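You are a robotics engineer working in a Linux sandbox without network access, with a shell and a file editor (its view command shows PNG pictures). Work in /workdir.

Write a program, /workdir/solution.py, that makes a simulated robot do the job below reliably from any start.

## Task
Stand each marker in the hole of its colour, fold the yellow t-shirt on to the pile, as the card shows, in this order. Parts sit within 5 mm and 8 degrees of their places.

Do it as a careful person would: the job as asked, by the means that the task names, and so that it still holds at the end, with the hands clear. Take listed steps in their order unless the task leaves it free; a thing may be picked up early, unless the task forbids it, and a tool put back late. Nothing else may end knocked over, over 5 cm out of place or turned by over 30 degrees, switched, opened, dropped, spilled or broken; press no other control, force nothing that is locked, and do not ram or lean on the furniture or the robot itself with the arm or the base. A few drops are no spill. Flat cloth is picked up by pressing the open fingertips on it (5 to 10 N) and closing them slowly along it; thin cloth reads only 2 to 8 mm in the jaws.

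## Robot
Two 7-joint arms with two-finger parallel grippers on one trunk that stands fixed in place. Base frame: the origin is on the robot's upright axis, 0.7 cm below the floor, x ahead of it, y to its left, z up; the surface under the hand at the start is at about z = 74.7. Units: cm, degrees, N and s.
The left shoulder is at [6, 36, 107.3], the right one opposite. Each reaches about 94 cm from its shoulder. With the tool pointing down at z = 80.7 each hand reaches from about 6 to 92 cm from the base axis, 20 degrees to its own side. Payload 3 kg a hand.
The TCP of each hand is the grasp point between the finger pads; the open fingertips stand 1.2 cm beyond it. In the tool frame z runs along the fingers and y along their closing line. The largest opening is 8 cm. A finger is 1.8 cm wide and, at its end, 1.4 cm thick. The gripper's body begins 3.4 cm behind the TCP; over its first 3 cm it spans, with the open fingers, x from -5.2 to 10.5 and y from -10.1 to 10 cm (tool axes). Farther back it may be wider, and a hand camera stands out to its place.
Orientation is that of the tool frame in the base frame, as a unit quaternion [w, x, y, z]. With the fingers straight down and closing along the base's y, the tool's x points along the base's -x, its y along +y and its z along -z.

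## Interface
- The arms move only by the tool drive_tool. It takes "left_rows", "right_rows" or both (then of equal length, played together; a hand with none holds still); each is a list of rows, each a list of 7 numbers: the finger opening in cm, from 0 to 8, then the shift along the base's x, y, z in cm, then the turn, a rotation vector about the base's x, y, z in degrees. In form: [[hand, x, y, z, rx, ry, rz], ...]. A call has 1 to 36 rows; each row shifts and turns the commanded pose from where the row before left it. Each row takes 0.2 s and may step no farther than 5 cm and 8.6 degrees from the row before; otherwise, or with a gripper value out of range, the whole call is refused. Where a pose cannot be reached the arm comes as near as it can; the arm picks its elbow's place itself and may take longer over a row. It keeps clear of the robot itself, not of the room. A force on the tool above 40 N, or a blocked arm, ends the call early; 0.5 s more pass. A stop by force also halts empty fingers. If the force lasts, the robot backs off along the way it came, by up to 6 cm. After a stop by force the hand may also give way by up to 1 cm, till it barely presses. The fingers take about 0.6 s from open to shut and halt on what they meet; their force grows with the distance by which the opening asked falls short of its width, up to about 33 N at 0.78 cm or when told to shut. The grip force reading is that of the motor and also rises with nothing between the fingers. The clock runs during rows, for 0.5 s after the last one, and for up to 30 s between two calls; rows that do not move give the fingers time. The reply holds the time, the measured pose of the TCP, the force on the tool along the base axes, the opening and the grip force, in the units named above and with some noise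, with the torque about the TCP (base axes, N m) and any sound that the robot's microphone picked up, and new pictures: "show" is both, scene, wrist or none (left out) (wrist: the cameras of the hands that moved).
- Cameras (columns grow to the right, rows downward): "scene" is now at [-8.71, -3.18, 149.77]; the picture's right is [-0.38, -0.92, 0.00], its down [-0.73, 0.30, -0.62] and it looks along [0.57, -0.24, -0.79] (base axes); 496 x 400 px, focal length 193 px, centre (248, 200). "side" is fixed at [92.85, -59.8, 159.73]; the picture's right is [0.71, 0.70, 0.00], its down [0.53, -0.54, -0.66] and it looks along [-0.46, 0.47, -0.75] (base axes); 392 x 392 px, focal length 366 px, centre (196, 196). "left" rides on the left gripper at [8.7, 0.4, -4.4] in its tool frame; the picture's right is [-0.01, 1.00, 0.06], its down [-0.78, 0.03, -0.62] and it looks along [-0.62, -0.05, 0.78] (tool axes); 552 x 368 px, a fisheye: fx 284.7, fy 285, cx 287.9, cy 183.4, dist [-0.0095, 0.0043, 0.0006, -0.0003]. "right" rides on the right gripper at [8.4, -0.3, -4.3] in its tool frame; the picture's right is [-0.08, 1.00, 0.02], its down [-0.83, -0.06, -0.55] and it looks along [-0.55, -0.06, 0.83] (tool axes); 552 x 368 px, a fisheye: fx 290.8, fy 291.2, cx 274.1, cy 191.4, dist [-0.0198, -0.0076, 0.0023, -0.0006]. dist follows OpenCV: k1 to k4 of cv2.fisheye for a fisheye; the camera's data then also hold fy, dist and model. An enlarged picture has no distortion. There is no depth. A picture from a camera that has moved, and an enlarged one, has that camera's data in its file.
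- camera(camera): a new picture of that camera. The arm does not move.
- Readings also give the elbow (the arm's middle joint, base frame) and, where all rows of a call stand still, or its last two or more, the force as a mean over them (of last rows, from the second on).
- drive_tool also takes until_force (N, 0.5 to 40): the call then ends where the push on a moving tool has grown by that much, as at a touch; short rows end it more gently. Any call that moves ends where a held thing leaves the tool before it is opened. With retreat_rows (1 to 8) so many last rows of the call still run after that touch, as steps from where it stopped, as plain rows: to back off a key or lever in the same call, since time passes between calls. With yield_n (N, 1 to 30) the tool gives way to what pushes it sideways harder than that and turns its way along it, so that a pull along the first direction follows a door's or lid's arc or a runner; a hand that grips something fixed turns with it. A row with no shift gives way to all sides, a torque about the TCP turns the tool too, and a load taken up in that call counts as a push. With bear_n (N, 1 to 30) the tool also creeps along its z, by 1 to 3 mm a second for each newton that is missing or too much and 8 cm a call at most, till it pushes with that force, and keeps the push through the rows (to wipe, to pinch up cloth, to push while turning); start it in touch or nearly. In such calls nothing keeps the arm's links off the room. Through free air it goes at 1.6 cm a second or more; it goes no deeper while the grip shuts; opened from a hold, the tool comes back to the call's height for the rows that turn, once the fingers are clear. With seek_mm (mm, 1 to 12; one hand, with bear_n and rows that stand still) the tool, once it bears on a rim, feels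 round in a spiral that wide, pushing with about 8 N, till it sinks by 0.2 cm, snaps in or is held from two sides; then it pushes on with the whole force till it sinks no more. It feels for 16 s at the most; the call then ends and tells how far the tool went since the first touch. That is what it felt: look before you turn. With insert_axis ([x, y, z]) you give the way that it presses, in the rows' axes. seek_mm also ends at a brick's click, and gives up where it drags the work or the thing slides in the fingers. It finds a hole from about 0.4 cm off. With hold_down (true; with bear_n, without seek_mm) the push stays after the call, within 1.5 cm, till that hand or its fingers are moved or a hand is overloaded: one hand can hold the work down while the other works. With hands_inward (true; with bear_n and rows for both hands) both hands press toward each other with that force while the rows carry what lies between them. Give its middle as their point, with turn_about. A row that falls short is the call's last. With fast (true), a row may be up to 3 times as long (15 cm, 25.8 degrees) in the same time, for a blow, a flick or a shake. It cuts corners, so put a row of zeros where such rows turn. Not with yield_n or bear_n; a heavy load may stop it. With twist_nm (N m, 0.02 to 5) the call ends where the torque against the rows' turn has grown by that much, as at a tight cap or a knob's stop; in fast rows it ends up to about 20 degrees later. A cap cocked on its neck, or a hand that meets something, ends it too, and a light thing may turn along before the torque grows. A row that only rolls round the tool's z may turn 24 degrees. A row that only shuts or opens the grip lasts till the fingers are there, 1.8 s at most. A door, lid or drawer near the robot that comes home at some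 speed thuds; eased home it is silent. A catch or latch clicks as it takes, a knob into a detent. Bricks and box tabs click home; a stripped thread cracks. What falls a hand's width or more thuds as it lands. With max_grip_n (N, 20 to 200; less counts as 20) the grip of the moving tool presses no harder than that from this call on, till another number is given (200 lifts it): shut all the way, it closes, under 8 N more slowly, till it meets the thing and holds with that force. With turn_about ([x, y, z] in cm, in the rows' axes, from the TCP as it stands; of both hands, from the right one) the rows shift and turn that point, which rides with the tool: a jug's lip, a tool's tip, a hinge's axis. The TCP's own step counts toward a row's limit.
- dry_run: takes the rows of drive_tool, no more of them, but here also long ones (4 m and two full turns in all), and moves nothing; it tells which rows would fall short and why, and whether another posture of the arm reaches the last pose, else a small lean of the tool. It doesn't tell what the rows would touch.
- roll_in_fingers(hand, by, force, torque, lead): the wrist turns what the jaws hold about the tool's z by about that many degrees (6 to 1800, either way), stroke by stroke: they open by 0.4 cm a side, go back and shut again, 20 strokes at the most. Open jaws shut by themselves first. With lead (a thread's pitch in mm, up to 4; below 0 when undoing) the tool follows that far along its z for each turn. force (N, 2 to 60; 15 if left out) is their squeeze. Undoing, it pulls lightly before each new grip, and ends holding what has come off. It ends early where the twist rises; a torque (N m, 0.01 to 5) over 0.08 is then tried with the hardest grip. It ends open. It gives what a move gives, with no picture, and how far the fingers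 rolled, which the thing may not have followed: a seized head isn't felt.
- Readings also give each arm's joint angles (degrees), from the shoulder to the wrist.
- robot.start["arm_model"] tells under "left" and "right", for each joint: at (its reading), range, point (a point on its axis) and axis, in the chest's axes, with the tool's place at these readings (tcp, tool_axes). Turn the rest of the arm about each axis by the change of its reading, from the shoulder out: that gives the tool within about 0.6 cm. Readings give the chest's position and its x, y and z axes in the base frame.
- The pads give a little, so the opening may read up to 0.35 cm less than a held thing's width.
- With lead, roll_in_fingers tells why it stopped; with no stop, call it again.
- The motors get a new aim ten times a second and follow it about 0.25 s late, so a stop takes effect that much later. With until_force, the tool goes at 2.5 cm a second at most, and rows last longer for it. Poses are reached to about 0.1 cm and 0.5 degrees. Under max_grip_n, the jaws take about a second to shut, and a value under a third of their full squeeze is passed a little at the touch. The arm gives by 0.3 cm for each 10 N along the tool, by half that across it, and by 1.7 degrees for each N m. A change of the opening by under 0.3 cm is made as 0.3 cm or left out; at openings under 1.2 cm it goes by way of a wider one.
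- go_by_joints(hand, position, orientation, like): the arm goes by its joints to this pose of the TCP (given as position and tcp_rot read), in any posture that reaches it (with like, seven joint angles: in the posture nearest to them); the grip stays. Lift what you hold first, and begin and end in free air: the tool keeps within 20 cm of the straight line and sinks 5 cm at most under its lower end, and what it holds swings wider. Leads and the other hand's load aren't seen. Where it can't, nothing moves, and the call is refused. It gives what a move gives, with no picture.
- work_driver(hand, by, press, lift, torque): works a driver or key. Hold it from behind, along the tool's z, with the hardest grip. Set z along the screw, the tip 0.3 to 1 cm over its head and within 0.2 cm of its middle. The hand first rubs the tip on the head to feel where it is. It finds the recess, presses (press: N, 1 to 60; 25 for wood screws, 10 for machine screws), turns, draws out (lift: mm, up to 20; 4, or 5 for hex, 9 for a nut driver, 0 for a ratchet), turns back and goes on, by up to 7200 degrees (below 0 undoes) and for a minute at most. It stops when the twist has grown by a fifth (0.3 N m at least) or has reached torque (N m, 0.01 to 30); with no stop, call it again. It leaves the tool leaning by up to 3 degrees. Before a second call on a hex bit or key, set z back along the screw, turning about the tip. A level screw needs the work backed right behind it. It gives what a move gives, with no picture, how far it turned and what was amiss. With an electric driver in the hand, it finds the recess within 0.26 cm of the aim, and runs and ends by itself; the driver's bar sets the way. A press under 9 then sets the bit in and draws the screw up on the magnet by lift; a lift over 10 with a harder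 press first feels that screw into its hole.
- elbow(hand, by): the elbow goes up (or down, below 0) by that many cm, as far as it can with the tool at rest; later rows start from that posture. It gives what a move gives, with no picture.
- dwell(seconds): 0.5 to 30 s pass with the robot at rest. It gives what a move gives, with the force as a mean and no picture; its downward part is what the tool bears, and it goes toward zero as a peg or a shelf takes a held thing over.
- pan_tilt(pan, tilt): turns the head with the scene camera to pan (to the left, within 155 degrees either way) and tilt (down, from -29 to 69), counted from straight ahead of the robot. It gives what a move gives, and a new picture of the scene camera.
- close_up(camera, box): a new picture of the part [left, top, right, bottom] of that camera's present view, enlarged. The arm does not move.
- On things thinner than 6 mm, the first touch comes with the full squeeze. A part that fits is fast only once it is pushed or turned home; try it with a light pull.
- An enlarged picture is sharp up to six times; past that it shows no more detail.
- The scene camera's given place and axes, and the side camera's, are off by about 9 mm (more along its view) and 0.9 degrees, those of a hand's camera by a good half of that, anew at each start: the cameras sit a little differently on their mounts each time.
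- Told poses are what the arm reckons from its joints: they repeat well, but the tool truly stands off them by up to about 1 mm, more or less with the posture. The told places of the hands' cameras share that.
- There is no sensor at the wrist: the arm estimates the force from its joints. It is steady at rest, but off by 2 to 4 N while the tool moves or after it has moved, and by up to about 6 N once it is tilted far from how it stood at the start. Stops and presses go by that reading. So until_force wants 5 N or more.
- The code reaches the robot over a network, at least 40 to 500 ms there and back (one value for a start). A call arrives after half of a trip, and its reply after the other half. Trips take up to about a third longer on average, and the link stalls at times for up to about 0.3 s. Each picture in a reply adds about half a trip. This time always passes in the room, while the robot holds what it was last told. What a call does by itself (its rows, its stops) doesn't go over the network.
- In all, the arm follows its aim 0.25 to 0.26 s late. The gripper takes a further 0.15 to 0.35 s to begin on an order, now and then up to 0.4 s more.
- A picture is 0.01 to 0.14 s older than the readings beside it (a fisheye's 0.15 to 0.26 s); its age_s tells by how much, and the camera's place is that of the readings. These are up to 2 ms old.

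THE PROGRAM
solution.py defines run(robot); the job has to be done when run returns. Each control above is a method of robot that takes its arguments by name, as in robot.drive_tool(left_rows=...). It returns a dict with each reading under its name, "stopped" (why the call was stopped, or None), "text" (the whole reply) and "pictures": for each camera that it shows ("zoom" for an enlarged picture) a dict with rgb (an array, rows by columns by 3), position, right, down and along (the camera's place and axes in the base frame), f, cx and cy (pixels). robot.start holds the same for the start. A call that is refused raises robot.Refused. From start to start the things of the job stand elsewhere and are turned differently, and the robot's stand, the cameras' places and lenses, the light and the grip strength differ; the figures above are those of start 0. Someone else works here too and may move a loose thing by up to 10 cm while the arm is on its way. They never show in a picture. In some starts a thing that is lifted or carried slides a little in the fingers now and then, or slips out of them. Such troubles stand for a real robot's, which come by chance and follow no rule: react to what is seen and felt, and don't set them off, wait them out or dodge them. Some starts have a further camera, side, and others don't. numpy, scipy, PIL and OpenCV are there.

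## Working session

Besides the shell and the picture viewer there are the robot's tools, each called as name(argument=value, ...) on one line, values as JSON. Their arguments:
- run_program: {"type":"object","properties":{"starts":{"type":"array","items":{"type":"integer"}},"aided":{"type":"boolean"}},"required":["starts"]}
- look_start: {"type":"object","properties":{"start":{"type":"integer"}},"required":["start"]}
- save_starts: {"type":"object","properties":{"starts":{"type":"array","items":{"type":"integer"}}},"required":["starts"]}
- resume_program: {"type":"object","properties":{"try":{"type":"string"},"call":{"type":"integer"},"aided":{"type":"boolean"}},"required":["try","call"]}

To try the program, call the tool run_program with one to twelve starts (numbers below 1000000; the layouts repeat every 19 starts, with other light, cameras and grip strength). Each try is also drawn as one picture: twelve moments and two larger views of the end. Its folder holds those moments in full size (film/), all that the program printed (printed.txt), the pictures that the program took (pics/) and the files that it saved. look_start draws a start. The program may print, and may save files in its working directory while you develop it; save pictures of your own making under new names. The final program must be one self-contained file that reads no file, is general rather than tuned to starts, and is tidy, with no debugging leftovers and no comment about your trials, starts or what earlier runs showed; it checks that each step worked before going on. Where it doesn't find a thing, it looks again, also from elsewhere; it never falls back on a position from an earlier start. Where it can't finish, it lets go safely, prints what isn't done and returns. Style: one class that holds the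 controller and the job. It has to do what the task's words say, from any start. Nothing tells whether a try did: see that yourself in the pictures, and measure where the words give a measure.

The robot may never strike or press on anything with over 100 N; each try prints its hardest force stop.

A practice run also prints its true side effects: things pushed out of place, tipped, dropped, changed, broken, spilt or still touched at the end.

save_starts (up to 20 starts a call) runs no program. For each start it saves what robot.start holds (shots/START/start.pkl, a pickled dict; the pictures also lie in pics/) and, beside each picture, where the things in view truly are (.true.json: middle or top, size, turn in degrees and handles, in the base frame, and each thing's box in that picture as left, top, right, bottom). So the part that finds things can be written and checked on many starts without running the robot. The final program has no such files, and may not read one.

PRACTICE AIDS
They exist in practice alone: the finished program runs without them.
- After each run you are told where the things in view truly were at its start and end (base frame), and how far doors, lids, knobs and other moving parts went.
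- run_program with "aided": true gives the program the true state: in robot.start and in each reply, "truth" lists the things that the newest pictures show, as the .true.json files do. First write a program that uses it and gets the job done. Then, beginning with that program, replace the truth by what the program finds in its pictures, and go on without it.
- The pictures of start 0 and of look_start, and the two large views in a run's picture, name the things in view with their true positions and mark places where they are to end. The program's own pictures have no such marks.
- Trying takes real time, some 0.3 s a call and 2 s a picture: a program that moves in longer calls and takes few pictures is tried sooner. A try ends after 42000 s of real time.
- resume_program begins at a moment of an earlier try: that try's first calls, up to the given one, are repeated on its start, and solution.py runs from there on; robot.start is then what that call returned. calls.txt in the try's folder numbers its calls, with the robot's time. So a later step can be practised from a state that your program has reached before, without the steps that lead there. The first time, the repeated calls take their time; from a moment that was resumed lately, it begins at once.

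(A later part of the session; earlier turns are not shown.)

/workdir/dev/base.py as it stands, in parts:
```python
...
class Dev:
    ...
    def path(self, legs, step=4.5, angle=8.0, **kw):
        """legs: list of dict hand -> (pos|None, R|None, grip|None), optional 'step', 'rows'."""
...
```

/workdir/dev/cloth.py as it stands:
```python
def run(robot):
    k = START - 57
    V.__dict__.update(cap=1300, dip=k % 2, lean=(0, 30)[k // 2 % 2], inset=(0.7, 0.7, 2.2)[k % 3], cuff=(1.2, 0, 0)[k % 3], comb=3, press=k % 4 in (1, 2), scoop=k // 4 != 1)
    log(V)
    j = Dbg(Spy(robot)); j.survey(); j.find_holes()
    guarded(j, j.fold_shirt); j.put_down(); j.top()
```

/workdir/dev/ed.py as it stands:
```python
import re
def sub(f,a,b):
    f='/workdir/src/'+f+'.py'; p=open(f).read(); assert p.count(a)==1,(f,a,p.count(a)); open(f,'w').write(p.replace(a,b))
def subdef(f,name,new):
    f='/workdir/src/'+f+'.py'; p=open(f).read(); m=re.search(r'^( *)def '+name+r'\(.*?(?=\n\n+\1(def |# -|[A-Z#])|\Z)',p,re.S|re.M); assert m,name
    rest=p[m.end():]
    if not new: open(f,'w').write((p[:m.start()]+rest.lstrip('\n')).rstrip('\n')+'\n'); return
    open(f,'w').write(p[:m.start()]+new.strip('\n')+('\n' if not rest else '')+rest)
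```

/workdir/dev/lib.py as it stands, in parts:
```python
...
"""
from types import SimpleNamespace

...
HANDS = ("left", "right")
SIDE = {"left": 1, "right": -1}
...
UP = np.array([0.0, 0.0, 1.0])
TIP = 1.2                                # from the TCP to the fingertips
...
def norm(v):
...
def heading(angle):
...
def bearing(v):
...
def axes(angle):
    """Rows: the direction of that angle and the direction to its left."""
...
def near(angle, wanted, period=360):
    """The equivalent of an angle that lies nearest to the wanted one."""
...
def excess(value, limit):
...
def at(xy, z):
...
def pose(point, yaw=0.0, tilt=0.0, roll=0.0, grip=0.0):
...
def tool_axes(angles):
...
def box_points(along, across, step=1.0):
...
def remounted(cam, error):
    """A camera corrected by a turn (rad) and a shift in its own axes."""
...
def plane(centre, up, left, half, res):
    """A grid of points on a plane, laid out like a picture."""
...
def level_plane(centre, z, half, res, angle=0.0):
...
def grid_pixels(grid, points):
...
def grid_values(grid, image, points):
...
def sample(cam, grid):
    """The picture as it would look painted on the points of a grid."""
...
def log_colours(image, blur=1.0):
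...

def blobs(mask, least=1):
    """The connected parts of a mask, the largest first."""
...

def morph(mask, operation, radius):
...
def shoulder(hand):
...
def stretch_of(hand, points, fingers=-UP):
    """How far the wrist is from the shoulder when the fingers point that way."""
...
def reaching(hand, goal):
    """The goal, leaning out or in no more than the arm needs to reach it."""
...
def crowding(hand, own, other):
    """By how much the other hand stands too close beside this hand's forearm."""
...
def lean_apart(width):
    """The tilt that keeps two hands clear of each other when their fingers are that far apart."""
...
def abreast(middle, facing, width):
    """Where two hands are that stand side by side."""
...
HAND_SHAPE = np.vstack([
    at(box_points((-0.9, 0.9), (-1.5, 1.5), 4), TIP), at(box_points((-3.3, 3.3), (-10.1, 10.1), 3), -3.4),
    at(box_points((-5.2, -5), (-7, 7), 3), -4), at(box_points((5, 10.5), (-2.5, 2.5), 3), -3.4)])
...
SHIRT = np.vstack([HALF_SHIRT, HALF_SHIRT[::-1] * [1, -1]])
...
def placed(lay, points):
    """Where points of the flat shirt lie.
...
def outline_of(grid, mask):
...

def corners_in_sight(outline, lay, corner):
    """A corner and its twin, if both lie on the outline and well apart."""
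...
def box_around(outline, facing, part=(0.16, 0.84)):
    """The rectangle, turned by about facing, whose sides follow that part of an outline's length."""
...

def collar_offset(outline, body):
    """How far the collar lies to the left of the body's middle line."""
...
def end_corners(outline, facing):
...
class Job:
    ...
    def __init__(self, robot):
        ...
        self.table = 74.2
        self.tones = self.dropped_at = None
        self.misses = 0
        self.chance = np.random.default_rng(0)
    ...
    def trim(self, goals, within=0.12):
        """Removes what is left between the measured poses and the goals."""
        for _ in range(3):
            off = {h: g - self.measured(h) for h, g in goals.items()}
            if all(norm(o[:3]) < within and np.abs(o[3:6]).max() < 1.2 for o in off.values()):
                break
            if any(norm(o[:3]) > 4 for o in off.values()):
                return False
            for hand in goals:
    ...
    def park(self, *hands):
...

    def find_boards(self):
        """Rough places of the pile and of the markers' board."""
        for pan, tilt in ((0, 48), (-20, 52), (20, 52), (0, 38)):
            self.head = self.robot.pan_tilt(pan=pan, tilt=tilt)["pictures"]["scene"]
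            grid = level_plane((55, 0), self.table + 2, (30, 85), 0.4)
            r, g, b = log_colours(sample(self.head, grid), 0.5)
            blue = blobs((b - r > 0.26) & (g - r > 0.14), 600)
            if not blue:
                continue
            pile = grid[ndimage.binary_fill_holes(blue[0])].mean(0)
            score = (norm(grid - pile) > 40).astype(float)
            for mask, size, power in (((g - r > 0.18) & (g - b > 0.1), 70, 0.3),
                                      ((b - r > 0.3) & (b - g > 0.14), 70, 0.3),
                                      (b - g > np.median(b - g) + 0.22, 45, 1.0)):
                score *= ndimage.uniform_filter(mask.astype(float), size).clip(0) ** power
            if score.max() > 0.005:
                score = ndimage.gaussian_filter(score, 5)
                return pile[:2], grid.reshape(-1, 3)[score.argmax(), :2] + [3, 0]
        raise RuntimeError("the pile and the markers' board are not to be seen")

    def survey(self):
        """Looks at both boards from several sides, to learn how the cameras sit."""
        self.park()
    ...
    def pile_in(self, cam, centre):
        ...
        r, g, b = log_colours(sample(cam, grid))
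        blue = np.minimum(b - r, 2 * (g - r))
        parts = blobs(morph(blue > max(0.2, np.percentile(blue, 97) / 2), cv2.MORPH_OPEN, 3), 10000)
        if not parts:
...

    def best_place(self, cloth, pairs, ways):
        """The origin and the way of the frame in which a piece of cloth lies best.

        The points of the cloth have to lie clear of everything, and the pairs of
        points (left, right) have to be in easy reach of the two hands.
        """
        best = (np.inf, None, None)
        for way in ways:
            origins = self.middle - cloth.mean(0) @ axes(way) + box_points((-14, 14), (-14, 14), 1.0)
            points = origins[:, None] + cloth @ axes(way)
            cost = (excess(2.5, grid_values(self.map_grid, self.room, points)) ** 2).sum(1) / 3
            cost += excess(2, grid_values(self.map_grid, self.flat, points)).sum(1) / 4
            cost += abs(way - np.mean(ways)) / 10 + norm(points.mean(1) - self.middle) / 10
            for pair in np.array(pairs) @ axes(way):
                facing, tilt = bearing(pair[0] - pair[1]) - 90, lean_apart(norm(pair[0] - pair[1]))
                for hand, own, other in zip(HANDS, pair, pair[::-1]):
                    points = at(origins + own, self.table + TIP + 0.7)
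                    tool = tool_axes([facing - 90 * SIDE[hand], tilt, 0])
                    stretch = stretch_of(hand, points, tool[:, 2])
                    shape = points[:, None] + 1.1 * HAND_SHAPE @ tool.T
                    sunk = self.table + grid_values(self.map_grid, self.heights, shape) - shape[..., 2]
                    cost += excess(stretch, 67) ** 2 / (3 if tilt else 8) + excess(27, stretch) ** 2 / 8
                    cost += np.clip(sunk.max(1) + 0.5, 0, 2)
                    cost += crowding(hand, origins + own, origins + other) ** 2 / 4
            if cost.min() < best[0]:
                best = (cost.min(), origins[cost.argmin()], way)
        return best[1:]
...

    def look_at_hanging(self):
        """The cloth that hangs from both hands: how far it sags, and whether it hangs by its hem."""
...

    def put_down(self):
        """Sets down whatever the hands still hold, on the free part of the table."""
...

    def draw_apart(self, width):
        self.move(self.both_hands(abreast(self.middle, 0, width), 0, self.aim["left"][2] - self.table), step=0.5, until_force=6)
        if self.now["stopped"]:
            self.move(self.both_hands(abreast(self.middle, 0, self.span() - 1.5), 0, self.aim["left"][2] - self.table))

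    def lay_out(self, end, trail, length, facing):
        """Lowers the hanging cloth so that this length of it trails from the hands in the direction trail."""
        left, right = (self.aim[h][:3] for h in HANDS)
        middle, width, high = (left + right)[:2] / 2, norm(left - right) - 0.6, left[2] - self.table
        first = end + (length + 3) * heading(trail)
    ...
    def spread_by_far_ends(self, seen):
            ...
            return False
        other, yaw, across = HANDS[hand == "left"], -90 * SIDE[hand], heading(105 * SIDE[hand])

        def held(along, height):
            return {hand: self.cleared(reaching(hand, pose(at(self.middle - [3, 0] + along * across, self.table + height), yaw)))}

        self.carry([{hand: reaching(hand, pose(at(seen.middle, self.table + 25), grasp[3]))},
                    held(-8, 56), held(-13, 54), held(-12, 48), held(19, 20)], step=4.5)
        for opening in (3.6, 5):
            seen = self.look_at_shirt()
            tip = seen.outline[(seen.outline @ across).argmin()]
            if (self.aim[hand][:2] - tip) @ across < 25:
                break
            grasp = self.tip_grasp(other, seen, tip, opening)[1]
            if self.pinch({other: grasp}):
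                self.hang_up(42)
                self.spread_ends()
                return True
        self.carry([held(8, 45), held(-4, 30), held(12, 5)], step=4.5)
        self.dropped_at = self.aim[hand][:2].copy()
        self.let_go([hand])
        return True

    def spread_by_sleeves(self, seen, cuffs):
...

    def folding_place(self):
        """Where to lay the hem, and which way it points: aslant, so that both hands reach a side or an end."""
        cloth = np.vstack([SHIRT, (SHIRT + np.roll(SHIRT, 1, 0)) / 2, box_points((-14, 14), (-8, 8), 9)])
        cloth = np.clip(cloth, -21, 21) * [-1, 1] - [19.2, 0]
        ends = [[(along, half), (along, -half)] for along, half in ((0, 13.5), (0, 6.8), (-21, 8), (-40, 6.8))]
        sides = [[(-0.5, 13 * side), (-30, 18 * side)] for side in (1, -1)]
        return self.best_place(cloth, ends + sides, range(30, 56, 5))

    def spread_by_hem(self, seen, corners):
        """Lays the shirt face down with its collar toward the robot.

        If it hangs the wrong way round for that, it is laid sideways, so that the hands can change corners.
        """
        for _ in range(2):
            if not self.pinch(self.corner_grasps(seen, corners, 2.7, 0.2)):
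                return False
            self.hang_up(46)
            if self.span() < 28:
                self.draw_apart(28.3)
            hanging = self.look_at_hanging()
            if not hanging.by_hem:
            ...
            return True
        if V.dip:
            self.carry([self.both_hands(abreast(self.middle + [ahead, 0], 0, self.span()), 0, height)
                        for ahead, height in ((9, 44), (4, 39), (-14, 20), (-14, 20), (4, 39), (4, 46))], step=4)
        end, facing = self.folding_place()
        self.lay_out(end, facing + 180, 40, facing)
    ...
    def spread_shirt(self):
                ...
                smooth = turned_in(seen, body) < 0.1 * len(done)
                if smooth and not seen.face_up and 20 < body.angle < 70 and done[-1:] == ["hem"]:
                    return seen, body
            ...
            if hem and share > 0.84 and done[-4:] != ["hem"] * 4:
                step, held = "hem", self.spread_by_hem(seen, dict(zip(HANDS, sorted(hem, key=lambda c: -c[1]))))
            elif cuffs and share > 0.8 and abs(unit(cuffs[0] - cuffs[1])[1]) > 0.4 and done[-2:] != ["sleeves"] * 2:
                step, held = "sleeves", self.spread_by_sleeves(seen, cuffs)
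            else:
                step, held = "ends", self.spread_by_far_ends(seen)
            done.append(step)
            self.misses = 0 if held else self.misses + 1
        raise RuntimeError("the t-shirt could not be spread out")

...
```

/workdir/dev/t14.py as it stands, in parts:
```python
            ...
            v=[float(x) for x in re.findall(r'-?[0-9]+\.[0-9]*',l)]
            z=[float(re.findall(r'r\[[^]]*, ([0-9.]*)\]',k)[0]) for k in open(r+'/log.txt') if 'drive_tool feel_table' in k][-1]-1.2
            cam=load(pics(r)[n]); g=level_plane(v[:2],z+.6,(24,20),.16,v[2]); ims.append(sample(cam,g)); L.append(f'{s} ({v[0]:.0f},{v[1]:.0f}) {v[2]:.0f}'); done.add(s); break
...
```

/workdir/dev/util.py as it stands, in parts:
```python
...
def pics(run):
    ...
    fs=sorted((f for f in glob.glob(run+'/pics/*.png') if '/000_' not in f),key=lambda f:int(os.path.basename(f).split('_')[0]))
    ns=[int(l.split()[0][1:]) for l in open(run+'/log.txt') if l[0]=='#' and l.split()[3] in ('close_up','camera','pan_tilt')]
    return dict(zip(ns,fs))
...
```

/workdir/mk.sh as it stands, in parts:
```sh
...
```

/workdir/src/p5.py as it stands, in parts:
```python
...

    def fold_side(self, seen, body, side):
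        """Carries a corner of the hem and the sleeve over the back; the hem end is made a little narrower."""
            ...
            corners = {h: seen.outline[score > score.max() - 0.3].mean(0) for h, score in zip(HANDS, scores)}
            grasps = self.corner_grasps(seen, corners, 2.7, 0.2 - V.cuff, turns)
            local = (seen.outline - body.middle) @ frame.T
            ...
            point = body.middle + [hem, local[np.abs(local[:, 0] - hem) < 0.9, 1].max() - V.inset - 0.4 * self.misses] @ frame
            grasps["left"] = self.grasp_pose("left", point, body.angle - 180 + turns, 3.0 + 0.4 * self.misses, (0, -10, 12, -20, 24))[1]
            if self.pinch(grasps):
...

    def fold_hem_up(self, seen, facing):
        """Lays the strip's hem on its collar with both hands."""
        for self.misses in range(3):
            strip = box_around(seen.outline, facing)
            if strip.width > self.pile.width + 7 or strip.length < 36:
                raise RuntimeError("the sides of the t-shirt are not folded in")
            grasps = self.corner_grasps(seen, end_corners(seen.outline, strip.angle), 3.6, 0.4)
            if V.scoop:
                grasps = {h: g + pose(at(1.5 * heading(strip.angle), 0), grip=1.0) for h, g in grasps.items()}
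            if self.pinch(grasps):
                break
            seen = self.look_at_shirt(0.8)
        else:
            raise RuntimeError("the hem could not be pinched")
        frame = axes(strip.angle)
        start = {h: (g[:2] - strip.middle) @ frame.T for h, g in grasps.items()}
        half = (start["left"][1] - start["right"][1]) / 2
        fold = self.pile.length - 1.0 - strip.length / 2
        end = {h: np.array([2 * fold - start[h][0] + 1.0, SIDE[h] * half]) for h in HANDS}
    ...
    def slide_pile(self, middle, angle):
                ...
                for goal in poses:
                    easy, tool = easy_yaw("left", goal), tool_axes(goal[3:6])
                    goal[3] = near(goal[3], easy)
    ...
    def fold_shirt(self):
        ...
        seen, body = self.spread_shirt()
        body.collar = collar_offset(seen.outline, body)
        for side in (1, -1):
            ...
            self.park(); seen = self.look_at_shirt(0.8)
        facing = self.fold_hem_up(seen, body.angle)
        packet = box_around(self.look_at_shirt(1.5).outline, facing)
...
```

```bash
cd /workdir/dev && cat > /tmp/e.py <<'EOF'
from ed import *
subdef('p2','find_boards','''
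    def find_boards(self):
        """Rough places of the pile and of the markers' board."""
        for pan, tilt in ((0, 48), (-20, 52), (20, 52), (0, 38)):
            self.head = self.robot.pan_tilt(pan=pan, tilt=tilt)["pictures"]["scene"]
            grid = level_plane((55, 0), self.table + 2, (30, 85), 0.4)
            r, g, b = log_colours(sample(self.head, grid), 0.5)
            blue = blobs(pile_mask(r, g, b, 98.5), 500)
            if not blue:
                continue
            pile = grid[ndimage.binary_fill_holes(blue[0])].mean(0)
            score = (norm(grid - pile) > 40).astype(float)
            for tint, share, size, power in ((np.minimum(g - r, g - b), 99.9, 70, 0.3),
                                             (np.minimum(b - r, 2 * (b - g)), 99.9, 70, 0.3), (b - g, 96, 45, 1.0)):
                tint = tint - ndimage.median_filter(tint[::4, ::4], 31).repeat(4, 0).repeat(4, 1)[:len(r), :r.shape[1]]
                mask = tint > np.percentile(tint[norm(grid - pile) > 25], share)
                score *= ndimage.uniform_filter(mask.astype(float), size).clip(0) ** power
            if score.max() > 0.005:
                score = ndimage.gaussian_filter(score, 5)
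                return pile[:2], grid.reshape(-1, 3)[score.argmax(), :2] + [3, 0]
        raise RuntimeError("the pile and the markers' board are not to be seen")
''')
sub('p0','''def blobs(mask, least=1):''','''def pile_mask(r, g, b, share):
    """Where a picture is at least half as blue as it is at that percentile."""
    blue = np.minimum(b - r, 2 * (g - r))
    return blue > max(0.08, np.percentile(blue, share) / 2)


def blobs(mask, least=1):''')
sub('p4','''        blue = np.minimum(b - r, 2 * (g - r))
        parts = blobs(morph(blue > max(0.2, np.percentile(blue, 97) / 2), cv2.MORPH_OPEN, 3), 10000)''','''        parts = blobs(morph(pile_mask(r, g, b, 97), cv2.MORPH_OPEN, 3), 10000)''')
EOF
python3 - < /tmp/e.py; ../mk.sh < cloth.py; cat > t16.py <<'EOF'
from util import *; from lib import *
np.set_printoptions(precision=1,suppress=True,linewidth=200)
D={};S=set()
for r in sorted(glob.glob('../runs/02[1-9]_*'))+sorted(glob.glob('../runs/00[5-9]_*'))+sorted(glob.glob('../runs/0[3-9]*')):
    fs=sorted(f for f in glob.glob(f'{r}/pics/*scene.png') if '/000_' not in f); s=int(r.split('start')[1])
    if not fs or s in S: continue
    S.add(s); j=Job.__new__(Job); j.table=74.2; j.robot=SimpleNamespace(pan_tilt=lambda **k:{'pictures':{'scene':load(fs[0])}})
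    D.setdefault(s%19,[]).append(np.concatenate(j.find_boards()))
for k in sorted(D): print(k,len(D[k]),np.median(D[k],0),np.ptp(D[k],axis=0))
EOF
python3 t16.py
```

```text
0 3 [ 47.9  28.8  52.  -41.8] [2.4 1.7 4.8 0.4]
1 4 [ 47.1  18.6  46.4 -49. ] [2.9 2.4 3.2 2. ]
2 3 [ 48.9  38.2  48.4 -26.2] [3.  0.4 2.  2. ]
3 3 [ 57.4  30.   48.8 -35. ] [1.8 1.  2.8 2.8]
4 4 [ 61.4  36.5  44.8 -39.4] [3.5 1.7 2.4 1.6]
5 3 [ 49.2  54.   49.2 -19. ] [1.2 3.2 2.  1.2]
6 3 [ 65.   51.   52.  -21.8] [5.6 4.4 2.  1.2]
7 3 [ 44.1  44.3  53.6 -32.2] [1.6 1.7 3.2 2.4]
8 3 [ 52.1  31.8  54.  -43. ] [2.5 0.8 2.8 1.2]
9 3 [ 63.   28.8  51.6 -39.8] [3.  1.1 3.2 2.8]
10 3 [ 57.7  29.7  46.  -41.4] [1.9 2.1 4.4 0.4]
11 3 [ 58.5  20.7  42.4 -51. ] [1.2 0.4 2.  1.6]
12 2 [ 59.9  20.1  58.  -47.8] [0.8 0.2 4.  0.8]
13 2 [ 50.2  38.5  46.8 -35.2] [3.1 0.9 0.8 1.2]
14 2 [ 40.9  34.8  49.2 -36.8] [0.  3.1 0.  2. ]
15 2 [ 56.8  19.6  52.8 -46. ] [2.3 0.2 0.8 2. ]
16 1 [ 58.   60.7  52.4 -12.2] [0. 0. 0. 0.]
17 2 [ 57.1  57.5  50.  -16. ] [0.2 3.9 0.  2.8]
18 2 [ 59.1  40.5  45.4 -31.8] [0.1 1.5 2.  2.4]
```

```bash
cd /workdir/dev && cat > /tmp/e.py <<'EOF'
from ed import *
subdef('p1','easy_yaw','''
def easy_yaw(hand, points):
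    """The yaw at which the wrist is in the middle of its range."""
    x, y = np.moveaxis(points[..., :2] - shoulder(hand)[:2], -1, 0)
    return np.degrees(np.arctan2(y, x)) - 45 * SIDE[hand]
''')
sub('p1','''def corners_in_sight(''','''def edge_point(outline, point, outward, inset):
    """The spot that far inside the outline's edge, on the line from point in the direction outward."""
    along, across = ((outline - point) @ axes(outward).T).T
    off = np.abs(across) + excess(np.abs(along), 9)
    return point + (along[off < off.min() + 0.6].max() - inset) * heading(outward)


def corners_in_sight(''')
subdef('p4','best_place','''
    def best_place(self, cloth, pairs, ways):
        """The origin and the way of the frame in which a piece of cloth lies best.

        The points of the cloth have to lie clear of everything, and the pairs of
        points (left, right) have to be easy to pinch for the two hands.
        """
        best = (np.inf, None, None)
        for way in ways:
            origins = level_plane(self.middle - cloth.mean(0) @ axes(way), 0, (15, 15), 1.0)[..., :2]
            points = origins[..., None, :] + cloth @ axes(way)
            cost = (excess(1.5, grid_values(self.map_grid, self.room, points)) ** 2).sum(-1) / 3
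            cost += excess(1, grid_values(self.map_grid, self.flat, points)).sum(-1) / 4
            cost += abs(way - np.mean(ways)) / 12 + norm(points.mean(-2) - self.middle) / 10
            for pair in np.array(pairs) @ axes(way):
                facing, lean = bearing(pair[0] - pair[1]) - 90, lean_apart(norm(pair[0] - pair[1]))
                leeway = [(0, lean)] if lean else [(turn, tilt) for turn in (0, -30, 30) for tilt in (0, -15, 20)]
                for hand, own, other in zip(HANDS, pair, pair[::-1]):
                    cost += np.min([self.pinch_cost(hand, origins + own, facing - 90 * SIDE[hand] + turn, tilt)
                                    + abs(turn) / 30 for turn, tilt in leeway], 0).clip(0, 16)
                    cost += crowding(hand, origins + own, origins + other) ** 2 / 4
            cost = ndimage.gaussian_filter(cost, 1.8)
            if cost.min() < best[0]:
                best = (cost.min(), origins.reshape(-1, 2)[cost.argmin()], way)
        return best[1:]
''')
subdef('p4','grasp_pose','''
    def pinch_cost(self, hand, points, yaw, tilt):
        """How hard it is for a hand to pinch at these points of the table."""
        points, tool = at(points, self.table + TIP), tool_axes([yaw, tilt, 0])
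        shape = points[..., None, :] + HAND_SHAPE @ tool.T
        sunk = (self.table + grid_values(self.map_grid, self.heights, shape) - shape[..., 2]).max(-1)
        stretch, twist = stretch_of(hand, points, tool[:, 2]), np.abs(near(yaw - easy_yaw(hand, points), 0))
        return (abs(tilt) / 8 + excess(twist, 100) / 15 + excess(30, stretch)
                + 2 * excess(stretch, 69) + 20 * excess(sunk, 1.0))

    def grasp_pose(self, hand, points, yaws, opening, tilts=(0, -10, 12, -20, 24), costs=0.0):
        """The easiest pinch at one of the points, and its cost; the first yaws are preferred."""
        points = np.atleast_2d(points)
        cost = np.array([[self.pinch_cost(hand, points, yaw, tilt) + costs + rank for tilt in tilts]
                         for rank, yaw in enumerate(yaws)])
        i, k, n = np.unravel_index(cost.argmin(), cost.shape)
        yaw = near(yaws[i], easy_yaw(hand, points[n]))
        return cost.min(), self.cleared(pose(at(points[n], self.table + TIP), yaw, tilts[k], 0, opening))
''')
subdef('p4','look_at_hanging','''
    def look_at_hanging(self, hands):
        """The cloth that hangs from the hands, seen in the upright plane through them."""
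        top = np.mean([self.aim[h][:3] for h in hands], 0)
        grid = plane(top - (28 + TIP) * UP, UP, (0, 1, 0), (28, 20), 0.2)
        seen = self.shirt_in(self.head_picture(grid[::18, ::18]), grid, self.tones)
        if seen is None or not self.holds(hands):
            raise RuntimeError("the t-shirt slipped out of the fingers")
        seen.length = top[2] - grid[seen.mask][:, 2].min() - 3
        seen.by_hem = seen.yellow[20:35, 60:140].mean() > 0.9 and seen.mask[40:170, 40:160].mean() > 0.96
        seen.face_up = seen.picture[110:210, 60:140].sum() * 0.2 ** 2 > 15
        return seen
''')
subdef('p4','draw_apart','''
    def draw_apart(self, width):
        """Widens the hands to that span, or till the cloth is taut."""
        height = self.aim["left"][2] - self.table
        if self.span() < width:
            self.move(self.both_hands(abreast(self.middle, 0, width), 0, height), step=0.35, until_force=5)
            if self.now["stopped"]:
                self.move(self.both_hands(abreast(self.middle, 0, self.span() - 1.2), 0, height))
''')
sub('p4','''        for _ in range(3):
            sag = self.look_at_hanging().sag
            if sag < 4.5 or self.span() > 52:
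                break
            self.draw_apart(min(np.hypot(self.span(), 1.75 * sag), 53))
''','''        self.draw_apart(45)
''')
subdef('p4','put_down','''
    def on_line(self, hand, along, height):
        """A pose over the line across the free table that leads to that hand's side."""
        point = self.middle - [3, 0] + along * heading(105 * SIDE[hand])
        return {hand: self.cleared(reaching(hand, pose(at(point, self.table + height), -90 * SIDE[hand])))}

    def hang_from(self, hand, over):
        """Lifts the cloth over a spot till it hangs freely from one hand; returns its length."""
        height = max(self.table + 25, self.aim[hand][2])
        self.carry([{hand: reaching(hand, pose(at(over, height), self.aim[hand][3]))},
                    self.on_line(hand, -6, 55), self.on_line(hand, -10, 55), self.on_line(hand, -11, 55)], step=4.5)
        return float(np.clip(self.look_at_hanging([hand]).length, 22, 48))

    def trail_down(self, hand, length):
        """Lays the hanging cloth out in a line and lets go."""
        end = min(length / 2 + 3, 20)
        self.carry([self.on_line(hand, end - back, height) for back, height in (
            (length + 9, length + 5), (0.45 * length + 6, 0.8 * length), (4, 0.4 * length), (0, 4))], step=4.5)
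        self.dropped_at = self.aim[hand][:2].copy()
        self.let_go([hand])

    def put_down(self):
        """Sets down whatever the hands still hold, on the free part of the table."""
        hands = [h for h in HANDS if self.aim[h][6] == 0 and self.holds([h])]
        if hands and max(self.aim[h][2] for h in hands) > self.table + 15:
            self.park(*(h for h in HANDS if h not in hands)) if len(hands) == 1 else None
            shift = at(self.middle - np.mean([self.aim[h][:2] for h in hands], 0), 0)
            self.move({h: [reaching(h, self.changed(h, part * shift, z=self.table + height))
                           for part, height in ((0, 52), (1, 52), (1, 10))] for h in hands})
        if hands:
            self.let_go(hands)
        self.park()
''')
sub('p4','''        other, yaw, across = HANDS[hand == "left"], -90 * SIDE[hand], heading(105 * SIDE[hand])

        def held(along, height):
            return {hand: self.cleared(reaching(hand, pose(at(self.middle - [3, 0] + along * across, self.table + height), yaw)))}

        self.carry([{hand: reaching(hand, pose(at(seen.middle, self.table + 25), grasp[3]))},
                    held(-8, 56), held(-13, 54), held(-12, 48), held(19, 20)], step=4.5)
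        for opening in (3.6, 5):
            seen = self.look_at_shirt()
            tip = seen.outline[(seen.outline @ across).argmin()]
            if (self.aim[hand][:2] - tip) @ across < 25:
                break
            grasp = self.tip_grasp(other, seen, tip, opening)[1]
            if self.pinch({other: grasp}):
                self.hang_up(42)
                self.spread_ends()
                return True
        self.carry([held(8, 45), held(-4, 30), held(12, 5)], step=4.5)
        self.dropped_at = self.aim[hand][:2].copy()
        self.let_go([hand])
        return True
''','''        other, across = HANDS[hand == "left"], heading(105 * SIDE[hand])
        length = self.hang_from(hand, seen.middle)
        if length > least:
            self.carry([self.on_line(hand, along, height)
                        for along, height in ((-16, length + 4), (5, 0.8 * length), (23, 0.48 * length))], step=4.5)
            for opening in (3.6, 5):
                seen = self.look_at_shirt()
                tip = seen.outline[(seen.outline @ across).argmin()]
                if (self.aim[hand][:2] - tip) @ across < 22:
                    break
                if self.pinch({other: self.tip_grasp(other, seen, tip, opening)[1]}):
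                    self.hang_up(40)
                    self.spread_ends()
                    return True
            self.carry([self.on_line(hand, 0, length + 4)], step=4.5)
        self.trail_down(hand, length)
        return True
''')
sub('p4','''        self.dropped_at = None
        if not self.pinch({hand: grasp}):''','''        least, self.dropped_at = 39 if self.dropped_at is None else 33, None
        if not self.pinch({hand: grasp}):''')
sub('p4','self.hang_up(42)','self.hang_up(40)')
subdef('p4','corner_grasps','''
    def corner_grasps(self, seen, corners, opening, inset, aside):
        """Pinches of both hands that scoop up an edge, inset from it and that far aside of its corners."""
        facing = near(bearing(corners["left"] - corners["right"]) - 90, 0)
        middle, width = (corners["left"] + corners["right"]) / 2, norm(corners["left"] - corners["right"])
        outward, more = near(facing, bearing(middle - seen.middle), 180), 0.6 * min(self.misses, 3)
        width = max(width - 2 * aside - 2 * more, 12.0)
        points = {h: edge_point(seen.outline, p, outward, inset + more) for h, p in abreast(middle, facing, width).items()}
        if width < 23:
            choices = [{h: [lean_apart(width) + SIDE[h] * sway] for h in HANDS} for sway in (0, 5, -5, 10, -10)]
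        else:
            choices = [{h: [-18] if SIDE[h] * facing > 60 else [0, -10, 12, -20, 24] for h in HANDS}]
        yaws = {h: facing - 90 * SIDE[h] for h in HANDS}
        best = min(({h: self.grasp_pose(h, points[h], [yaws[h]], opening + more, tilts[h]) for h in HANDS} for tilts in choices),
                   key=lambda pair: round(pair["left"][0] + pair["right"][0], 3))
        return {h: pose(g[:3], yaws[h], *g[4:]) for h, (_, g) in best.items()}
''')
sub('p4','self.corner_grasps(seen, corners, 2.7, 0.2)','self.corner_grasps(seen, corners, 3.0, 1.1, 1.5)')
sub('p4','''            if self.span() < 28:
                self.draw_apart(28.3)
            hanging = self.look_at_hanging()''','''            self.draw_apart(28.3)
            hanging = self.look_at_hanging(HANDS)''')
sub('p4','''        if V.dip:
            self.carry([self.both_hands(abreast(self.middle + [ahead, 0], 0, self.span()), 0, height)
                        for ahead, height in ((9, 44), (4, 39), (-14, 20), (-14, 20), (4, 39), (4, 46))], step=4)
''','''        self.carry([self.both_hands(abreast(self.middle + [ahead, 0], 0, self.span()), 0, height)
                    for ahead, height in ((9, 44), (4, 39), (-14, 20), (-14, 20), (4, 39), (4, 46))], step=4)
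''')
sub('p4','''so that the hands can change corners.
''','''so that the hands can change corners.
        Its shoulders touch the table with their back first, so that the sleeves do not curl under.
''')
subdef('p4','folding_place','''
    def folding_place(self):
        """Where to lay the hem, and which way it points: aslant, so that both hands reach a side or an end."""
        cloth = np.vstack([SHIRT, (SHIRT + np.roll(SHIRT, 1, 0)) / 2, box_points((-14, 14), (-8, 8), 9)])
        cloth = cloth * [-1, 0.96] - [20, 0]
        ends = [[(along, half), (along, -half)] for along, half in ((0, 6.5), (-20, 8), (-36, 6.8))]
        sides = [[(-1.3, 14.8 * side), (-28, 21.5 * side)] for side in (1, -1)]
        return self.best_place(cloth, ends + sides, range(20, 71, 5))
''')
sub('p4','20 < body.angle < 70','10 < body.angle < 80')
sub('p4','''                step, held = "hem", self.spread_by_hem(seen, dict(zip(HANDS, sorted(hem, key=lambda c: -c[1]))))
''','''                step, spread = "hem", partial(self.spread_by_hem, seen, dict(zip(HANDS, sorted(hem, key=lambda c: -c[1]))))
''')
sub('p4','''step, held = "sleeves", self.spread_by_sleeves(seen, cuffs)''','''step, spread = "sleeves", partial(self.spread_by_sleeves, seen, cuffs)''')
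sub('p4','''step, held = "ends", self.spread_by_far_ends(seen)
            done.append(step)
            self.misses = 0 if held else self.misses + 1
''','''step, spread = "ends", partial(self.spread_by_far_ends, seen)
            done.append(step)
            try:
                self.misses = 0 if spread() else self.misses + 1
            except RuntimeError:
                self.put_down()
''')
sub('p0','from types import','from functools import partial\nfrom types import')
subdef('p5','fold_side','''
    def fold_over(self, grasps, outward, travel, rise, low, lean):
        """Lifts a pinched edge high, sets it down farther in, leaning with it, and lets go."""
        def held(inward, heights, lean, tilt=None):
            goals = {}
            for hand, back, height in zip(HANDS, np.broadcast_to(inward, 2), np.broadcast_to(heights, 2)):
                if hand in grasps:
                    grasp = grasps[hand]
                    turn = (Rotation.from_rotvec(lean * at(heading(outward - 90), 0), degrees=True)
                            * Rotation.from_euler("ZYX", [grasp[3], grasp[4] if tilt is None else tilt, 0], degrees=True))
                    angles = turn.as_euler("ZYX", degrees=True)
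                    point = at(grasp[:2] - back * heading(outward), self.table + TIP + height)
                    goals[hand] = self.cleared(reaching(hand, pose(point, near(angles[0], grasp[3]), *angles[1:])))
            return goals

        apart = lean_apart(self.span())
        self.carry([held(0.3, 1.5, 0), held(np.minimum(np.subtract(rise, 0.5), travel), rise, 0, apart),
                    held(travel, low, lean, apart)], step=2.8)
        self.snap()
        self.let_go(grasps, -3 * heading(outward))

    def side_grasps(self, seen, body, side):
        """Pinches that scoop up a side of the shirt: the left hand's by the hem, the right hand's at the sleeve."""
        frame, outward, more = axes(body.angle) * [[1], [side]], body.angle + 90 * side, 0.4 * self.misses
        along, across = ((seen.outline - body.middle) @ frame.T).T
        hem = np.median(along[(along > 10) & (across > 6) & (across < 13)])
        backs = np.array([2.6, 4, 5.5])
        points = [edge_point(seen.outline, body.middle + [hem - back, 15] @ frame, outward, 0.7 + more) for back in backs]
        turns = side * np.array([0, -20, 20, -40, 40, -65, 65, -90, 90])
        grasps = {"left": self.grasp_pose("left", points, body.angle - 180 + turns[:5], 3 + more, costs=backs)[1]}
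        options = []
        for inset in (0.9 + more, 2.8, 4.2, 5.6):
            points = np.array([edge_point(seen.outline, body.middle + [a, 18] @ frame, outward, inset) for a in range(-13, -3)])
            along, across = ((points - body.middle) @ frame.T).T
            costs = (0.5 * np.abs(along + 6) - across + inset
                     + 10 * excess(2, grid_values(self.map_grid, self.room, points)))
            options.append(self.grasp_pose("right", points, body.angle + turns[:4 if inset < 2.5 else 9], 3 + more, costs=costs))
        return dict(grasps, right=min(options, key=lambda option: option[0])[1])

    def fold_side(self, seen, body, side, line):
        """Folds a side over the back, that far from the middle line; the hem end is made a little narrower."""
        for self.misses in range(3):
            grasps = self.side_grasps(seen, body, side)
            if self.pinch(grasps):
                out = np.array([side * (grasps[h][:2] - body.middle) @ heading(body.angle + 90) for h in HANDS])
                flap = out - [self.pile.width / 2 - 1.4, line]
                self.fold_over(grasps, body.angle + 90 * side, 2 * flap - 0.4, flap + [3.5, 1.0], [2.6, 3.3 - 0.3 * side], 30)
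                return self.look_at_shirt(0.8)
            seen = self.look_at_shirt()
            body = followed(body, seen.outline, side)
        raise RuntimeError("a side of the t-shirt could not be pinched")

    def fold_sides(self, seen, body):
        """Folds both sides in, evenly about the collar."""
        half, collar = self.pile.width / 2 - 0.3, 0.7 * collar_offset(seen.outline, body)
        seen = self.fold_side(seen, body, 1, half + collar)
        body = followed(body, seen.outline, -1)
        return self.fold_side(seen, body, -1, half - collar)
''')
sub('p1','''def collar_offset(''','''def followed(body, outline, side):
    """The box of the body, moved to where its edge on that side now lies."""
    along, across = ((outline - body.middle) @ axes(body.angle).T).T
    edge = (along > 2) & (along < 17) & (side * across > 6)
    slope, offset = np.polyfit(along[edge] - 9.5, across[edge], 1)
    slope = np.clip(slope, -0.1, 0.1) / 2
    shift = offset - 9.5 * slope - side * body.width / 2
    return SimpleNamespace(middle=body.middle + shift * heading(body.angle + 90), angle=body.angle + np.degrees(slope),
                           length=body.length, width=body.width)


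def collar_offset(''')
subdef('p5','fold_hem_up','''
    def fold_hem_up(self, seen, facing):
        """Lays the strip's hem on its shoulders with both hands."""
        for self.misses in range(3):
            strip = box_around(seen.outline, facing)
            if strip.width > self.pile.width + 7 or strip.length < 36:
                raise RuntimeError("the sides of the t-shirt are not folded in")
            frame = axes(strip.angle)
            corners = {h: strip.middle + [strip.length / 2, (corner - strip.middle) @ frame[1]] @ frame
                       for h, corner in end_corners(seen.outline, strip.angle).items()}
            grasps = self.corner_grasps(seen, corners, 3.8, 1.2, 1.5)
            if self.pinch(grasps):
                flap = np.array([(grasps[h][:2] - strip.middle) @ frame[0] for h in HANDS]) + strip.length / 2 - self.pile.length
                self.fold_over(grasps, strip.angle, 2 * flap, flap - 2, 3.2, 15)
                return strip.angle
            seen = self.look_at_shirt(0.8)
        raise RuntimeError("the hem could not be pinched")
''')
p=open('/workdir/src/p5.py').read(); a=p.index('        body.collar = collar_offset'); b=p.index('        facing = self.fold_hem_up(seen')
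open('/workdir/src/p5.py','w').write(p[:a]+'        seen = self.fold_sides(seen, body)\n'+p[b:])
subdef('dbg','look_at_hanging','''
    def look_at_hanging(self, hands):
        r = Job.look_at_hanging(self, hands); t = self.robot.thing(); log("hanging", r.face_up, r.by_hem, round(r.length, 1), round(self.span(), 1), t and np.array([self.aim[hands[0]][2] - c[2] for c in t["own_corners"]]))
        save(f'v{self.robot.n:03d}_hang', sample(self.last, plane(r.grid[140, 100], UP, (0, 1, 0), (28, 28), 0.2))); return r

    def put_down(self):
        log("PUT_DOWN", sys.exc_info()[1]); Job.put_down(self)
''')
sub('p4','''        if hands and max(self.aim[h][2] for h in hands) > self.table + 15:
            self.park(*(h for h in HANDS if h not in hands)) if len(hands) == 1 else None
''','''        if len(hands) == 1:
            self.park(HANDS[hands[0] == "left"])
        if hands and max(self.aim[h][2] for h in hands) > self.table + 15:
''')
EOF
python3 - < /tmp/e.py; cat > cloth.py <<'EOF'
def run(robot):
    V.__dict__.update(cap=1700)
    j = Dbg(Spy(robot)); j.survey(); j.find_holes()
    guarded(j, j.fold_shirt); j.put_down(); j.top()
EOF
../mk.sh < cloth.py; cat > t6.py <<'EOF'
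from util import *; from lib import *; import lib,re,pickle,time
np.set_printoptions(precision=1,suppress=True,linewidth=200)
ims=[];L=[]
R=np.array([[1,1],[1,-1],[-1,-1],[-1,1.]])
def seen_of(j,polys):
    g=level_plane(j.middle,j.table,(38,38),.2); m=np.zeros(g.shape[:2],np.uint8)
    for p in polys: cv2.fillPoly(m,[grid_pixels(g,p).round().astype(np.int32)],1)
    m=m>0; return SimpleNamespace(grid=g,mask=m,outline=outline_of(g,m),middle=g[m].mean(0)[:2],area=m.sum()*.04,face_up=False)
if not os.path.exists('layouts.pkl'):
    J={}
    for r in sorted(glob.glob('/workdir/runs/02[1-59]_*'))[::-1]:
        s=int(r.split('start')[1])%19; n=0
        if s in J: continue
        try:
            j=offline(r); j.find_holes()
            for l in open(r+'/log.txt'):
                if l[0]=='#': n=int(l.split()[0][1:])
                if l.startswith('pile '): break
            j.table=[float(re.findall(r'r\[[^]]*, ([0-9.]*)\]',k)[0]) for k in open(r+'/log.txt') if 'drive_tool feel_table' in k][-1]-1.2
            j.pile=j.pile_in(remounted(load(pics(r)[n]),j.mount['left']),j.pile_spot); j.pile_spot=j.pile.middle
            J[s]={k:v for k,v in j.__dict__.items() if k not in('robot','views') and not callable(v)}
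        except Exception as e: print(r,repr(e))
    pickle.dump(J,open('layouts.pkl','wb'))
for n,d in sorted(pickle.load(open('layouts.pkl','rb')).items()):
    j=Job.__new__(Job); j.__dict__.update(d); j.map_room(); g=j.map_grid; im=sample(remounted(j.head,j.mount['scene']),g); im[...,0]=np.maximum(im[...,0],np.clip(j.heights*40,0,255)); j.misses=0
    e,f=j.folding_place(); lay=np.array([*(e-20*heading(f)),f+180,1,0,99]); draw_lay(im,g,lay,(0,0,255)); print(n,e,f,end=' ')
    def pinch(gr):
        for h,p in gr.items():
            l=(p[:2]-lay[:2])@axes(f).T
            print(f"{h[0]}({l[1]:.0f})y{near(p[3]-f,0,180):.0f}t{p[4]:.0f}c{j.pinch_cost(h,p[:2],p[3],p[4])-abs(p[4])/8:.0f}",end=' ')
            for q in grid_pixels(g,p[:3]+HAND_SHAPE@tool_axes(p[3:6]).T).round().astype(int): im[q[1]%im.shape[0],q[0]]=(0,255,0) if h=='left' else (0,255,255)
        print('|',end=''); raise StopIteration
    j.pinch=pinch
    def T(f):
        try: f()
        except StopIteration: pass
    s=seen_of(j,[placed(lay,SHIRT)]); b=box_around(s.outline,f,(.52,.92))
    for side in (1,-1): T(lambda:j.fold_side(s,b,side,9))
    T(lambda:j.fold_hem_up(seen_of(j,[b.middle+R*[21,8.5]@axes(b.angle)]),b.angle))
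    s=seen_of(j,[b.middle+(R*[11,9]-[10.5,0])@axes(b.angle)]); j.look_at_shirt=lambda *a:s; T(lambda:j.take_packet(b.angle)); print(j.handy_pile_place(box_around(s.outline,b.angle))-j.pile.middle)
    ims.append(im[:,:270]); L.append(n)
sheet(ims,7,labels=L)
EOF
time python3 t6.py
```

```text
/workdir/runs/029_start65 IndexError('pop from empty list')
0 [64.9  1.5] 20 l(15)y0t0c0 r(22)y0t0c0 |l(-15)y0t12c1 r(-23)y0t0c0 |l(7)y-90t-13c0 r(-7)y-90t-13c0 |l(8)y-90t-11c0 r(-8)y-90t-11c0 |[0. 0.]
1 [62.5 -6.3] 25 l(15)y0t0c0 r(22)y0t0c0 |l(-15)y-40t24c1 r(-22)y0t0c0 |l(7)y-90t-13c0 r(-7)y-90t-13c0 |l(8)y-90t-11c0 r(-8)y-90t-11c0 |[0. 0.]
2 [64.1  8.9] 25 l(15)y0t0c0 r(22)y0t0c0 |l(-15)y0t0c0 r(-22)y0t0c0 |l(7)y-90t-13c0 r(-7)y-90t-13c0 |l(8)y-90t-11c0 r(-8)y-90t-11c0 |[0. 0.]
3 [52.8 47.3] 70 l(15)y0t0c0 r(19)y0t0c0 |l(-15)y20t0c0 r(-22)y0t0c0 |l(7)y-90t-23c0 r(-7)y-90t-3c40 |l(8)y-90t1c3 r(-8)y-88t-6c70 |[0. 0.]
4 [56.3 13.3] 65 l(15)y0t0c0 r(21)y0t0c0 |l(-15)y0t0c0 r(-22)y0t0c0 |l(7)y-90t-13c0 r(-7)y-90t-13c0 |l(8)y-90t-11c0 r(-8)y-90t-11c0 |[0. 0.]
5 [61.5 16.3] 30 l(14)y-0t0c0 r(22)y-0t0c0 |l(-15)y-0t0c0 r(-22)y-0t0c0 |l(7)y89t-13c0 r(-7)y89t-13c0 |l(8)y90t-11c0 r(-8)y90t-11c0 |[ -8.4 -18.4]
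6 [66.5 29.3] 60 l(15)y0t0c0 r(21)y0t0c0 |l(-14)y0t0c0 r(-22)y0t0c0 |l(7)y-90t-18c0 r(-7)y-90t-8c29 |l(8)y-90t-11c0 r(-8)y-90t-11c0 |[-14.2 -18.4]
7 [62.4 16.5] 35 l(15)y0t0c0 r(22)y0t0c0 |l(-15)y0t0c0 r(-21)y0t0c0 |l(7)y-90t-13c0 r(-7)y-90t-13c0 |l(7)y-90t-11c0 r(-8)y-90t-11c0 |[-3.6 -3.9]
8 [60.1  8.6] 60 l(15)y0t0c0 r(21)y0t0c0 |l(-14)y0t0c0 r(-20)y0t0c0 |l(7)y-90t-13c0 r(-7)y-90t-13c0 |l(8)y-90t-11c0 r(-8)y-90t-11c0 |[0. 0.]
9 [61.5  9.5] 65 l(15)y0t0c0 r(20)y0t0c0 |l(-15)y0t0c0 r(-22)y0t0c0 |l(7)y-90t-18c0 r(-7)y-90t-8c0 |l(8)y-90t-11c0 r(-8)y-90t-11c0 |[0. 0.]
10 [56.5 11.3] 60 l(15)y0t0c0 r(21)y0t0c0 |l(-14)y0t0c0 r(-22)y0t0c0 |l(7)y-90t-13c0 r(-7)y-90t-13c0 |l(8)y-90t-11c0 r(-8)y-90t-11c0 |[-4.6 -4.8]
11 [56.5 -0.4] 55 l(15)y0t0c0 r(21)y0t12c1 |l(-15)y0t0c0 r(-22)y0t0c0 |l(7)y-90t-13c0 r(-7)y-90t-13c0 |l(8)y-90t-11c0 r(-7)y-90t-11c0 |[0. 0.]
12 [72.3 -6.6] 20 l(15)y0t0c0 r(22)y0t0c0 |l(-15)y-20t24c16 r(-23)y0t0c0 |l(7)y-90t-13c0 r(-7)y-90t-13c0 |l(8)y-90t-11c0 r(-8)y-90t-11c0 |[0. 0.]
13 [63.5 10.9] 30 l(14)y-0t0c0 r(22)y-0t0c0 |l(-15)y-0t0c0 r(-22)y-0t0c0 |l(7)y90t-13c0 r(-7)y90t-13c0 |l(8)y90t-11c0 r(-8)y90t-11c0 |[-5.5 -4.8]
14 [63.1 10.8] 30 l(14)y-0t0c0 r(22)y-0t0c0 |l(-15)y-0t0c0 r(-22)y-0t0c0 |l(7)y90t-13c0 r(-7)y90t-13c0 |l(8)y90t-11c0 r(-8)y90t-11c0 |[0. 0.]
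15 [72.7 -9.2] 20 l(15)y0t0c0 r(22)y0t0c0 |l(-15)y-20t24c20 r(-22)y0t0c0 |l(7)y90t-13c0 r(-7)y90t-13c0 |l(8)y-90t-11c0 r(-8)y-90t-11c0 |[0. 0.]
16 [61.7 38.2] 60 l(15)y0t0c0 r(21)y0t0c0 |l(-14)y0t0c0 r(-21)y0t0c0 |l(7)y-90t-18c0 r(-7)y-90t-8c35 |l(8)y-90t-11c0 r(-8)y-88t-9c0 |[ -9.4 -10.6]
17 [63.9 36.8] 65 l(15)y0t0c0 r(20)y0t0c0 |l(-15)y0t0c0 r(-22)y0t0c0 |l(7)y-90t-18c0 r(-7)y-90t-8c37 |l(8)y-90t-11c0 r(-8)y-88t-6c0 |[ -2.6 -15.5]
18 [56.7 21. ] 65 l(15)y0t0c0 r(21)y0t0c0 |l(-15)y0t0c0 r(-22)y0t0c0 |l(7)y-90t-18c0 r(-7)y-90t-8c5 |l(8)y-90t-11c0 r(-8)y-90t-11c0 |[-2.6 -1.9]
real	1m11.555s
user	1m19.891s
sys	0m1.998s
```

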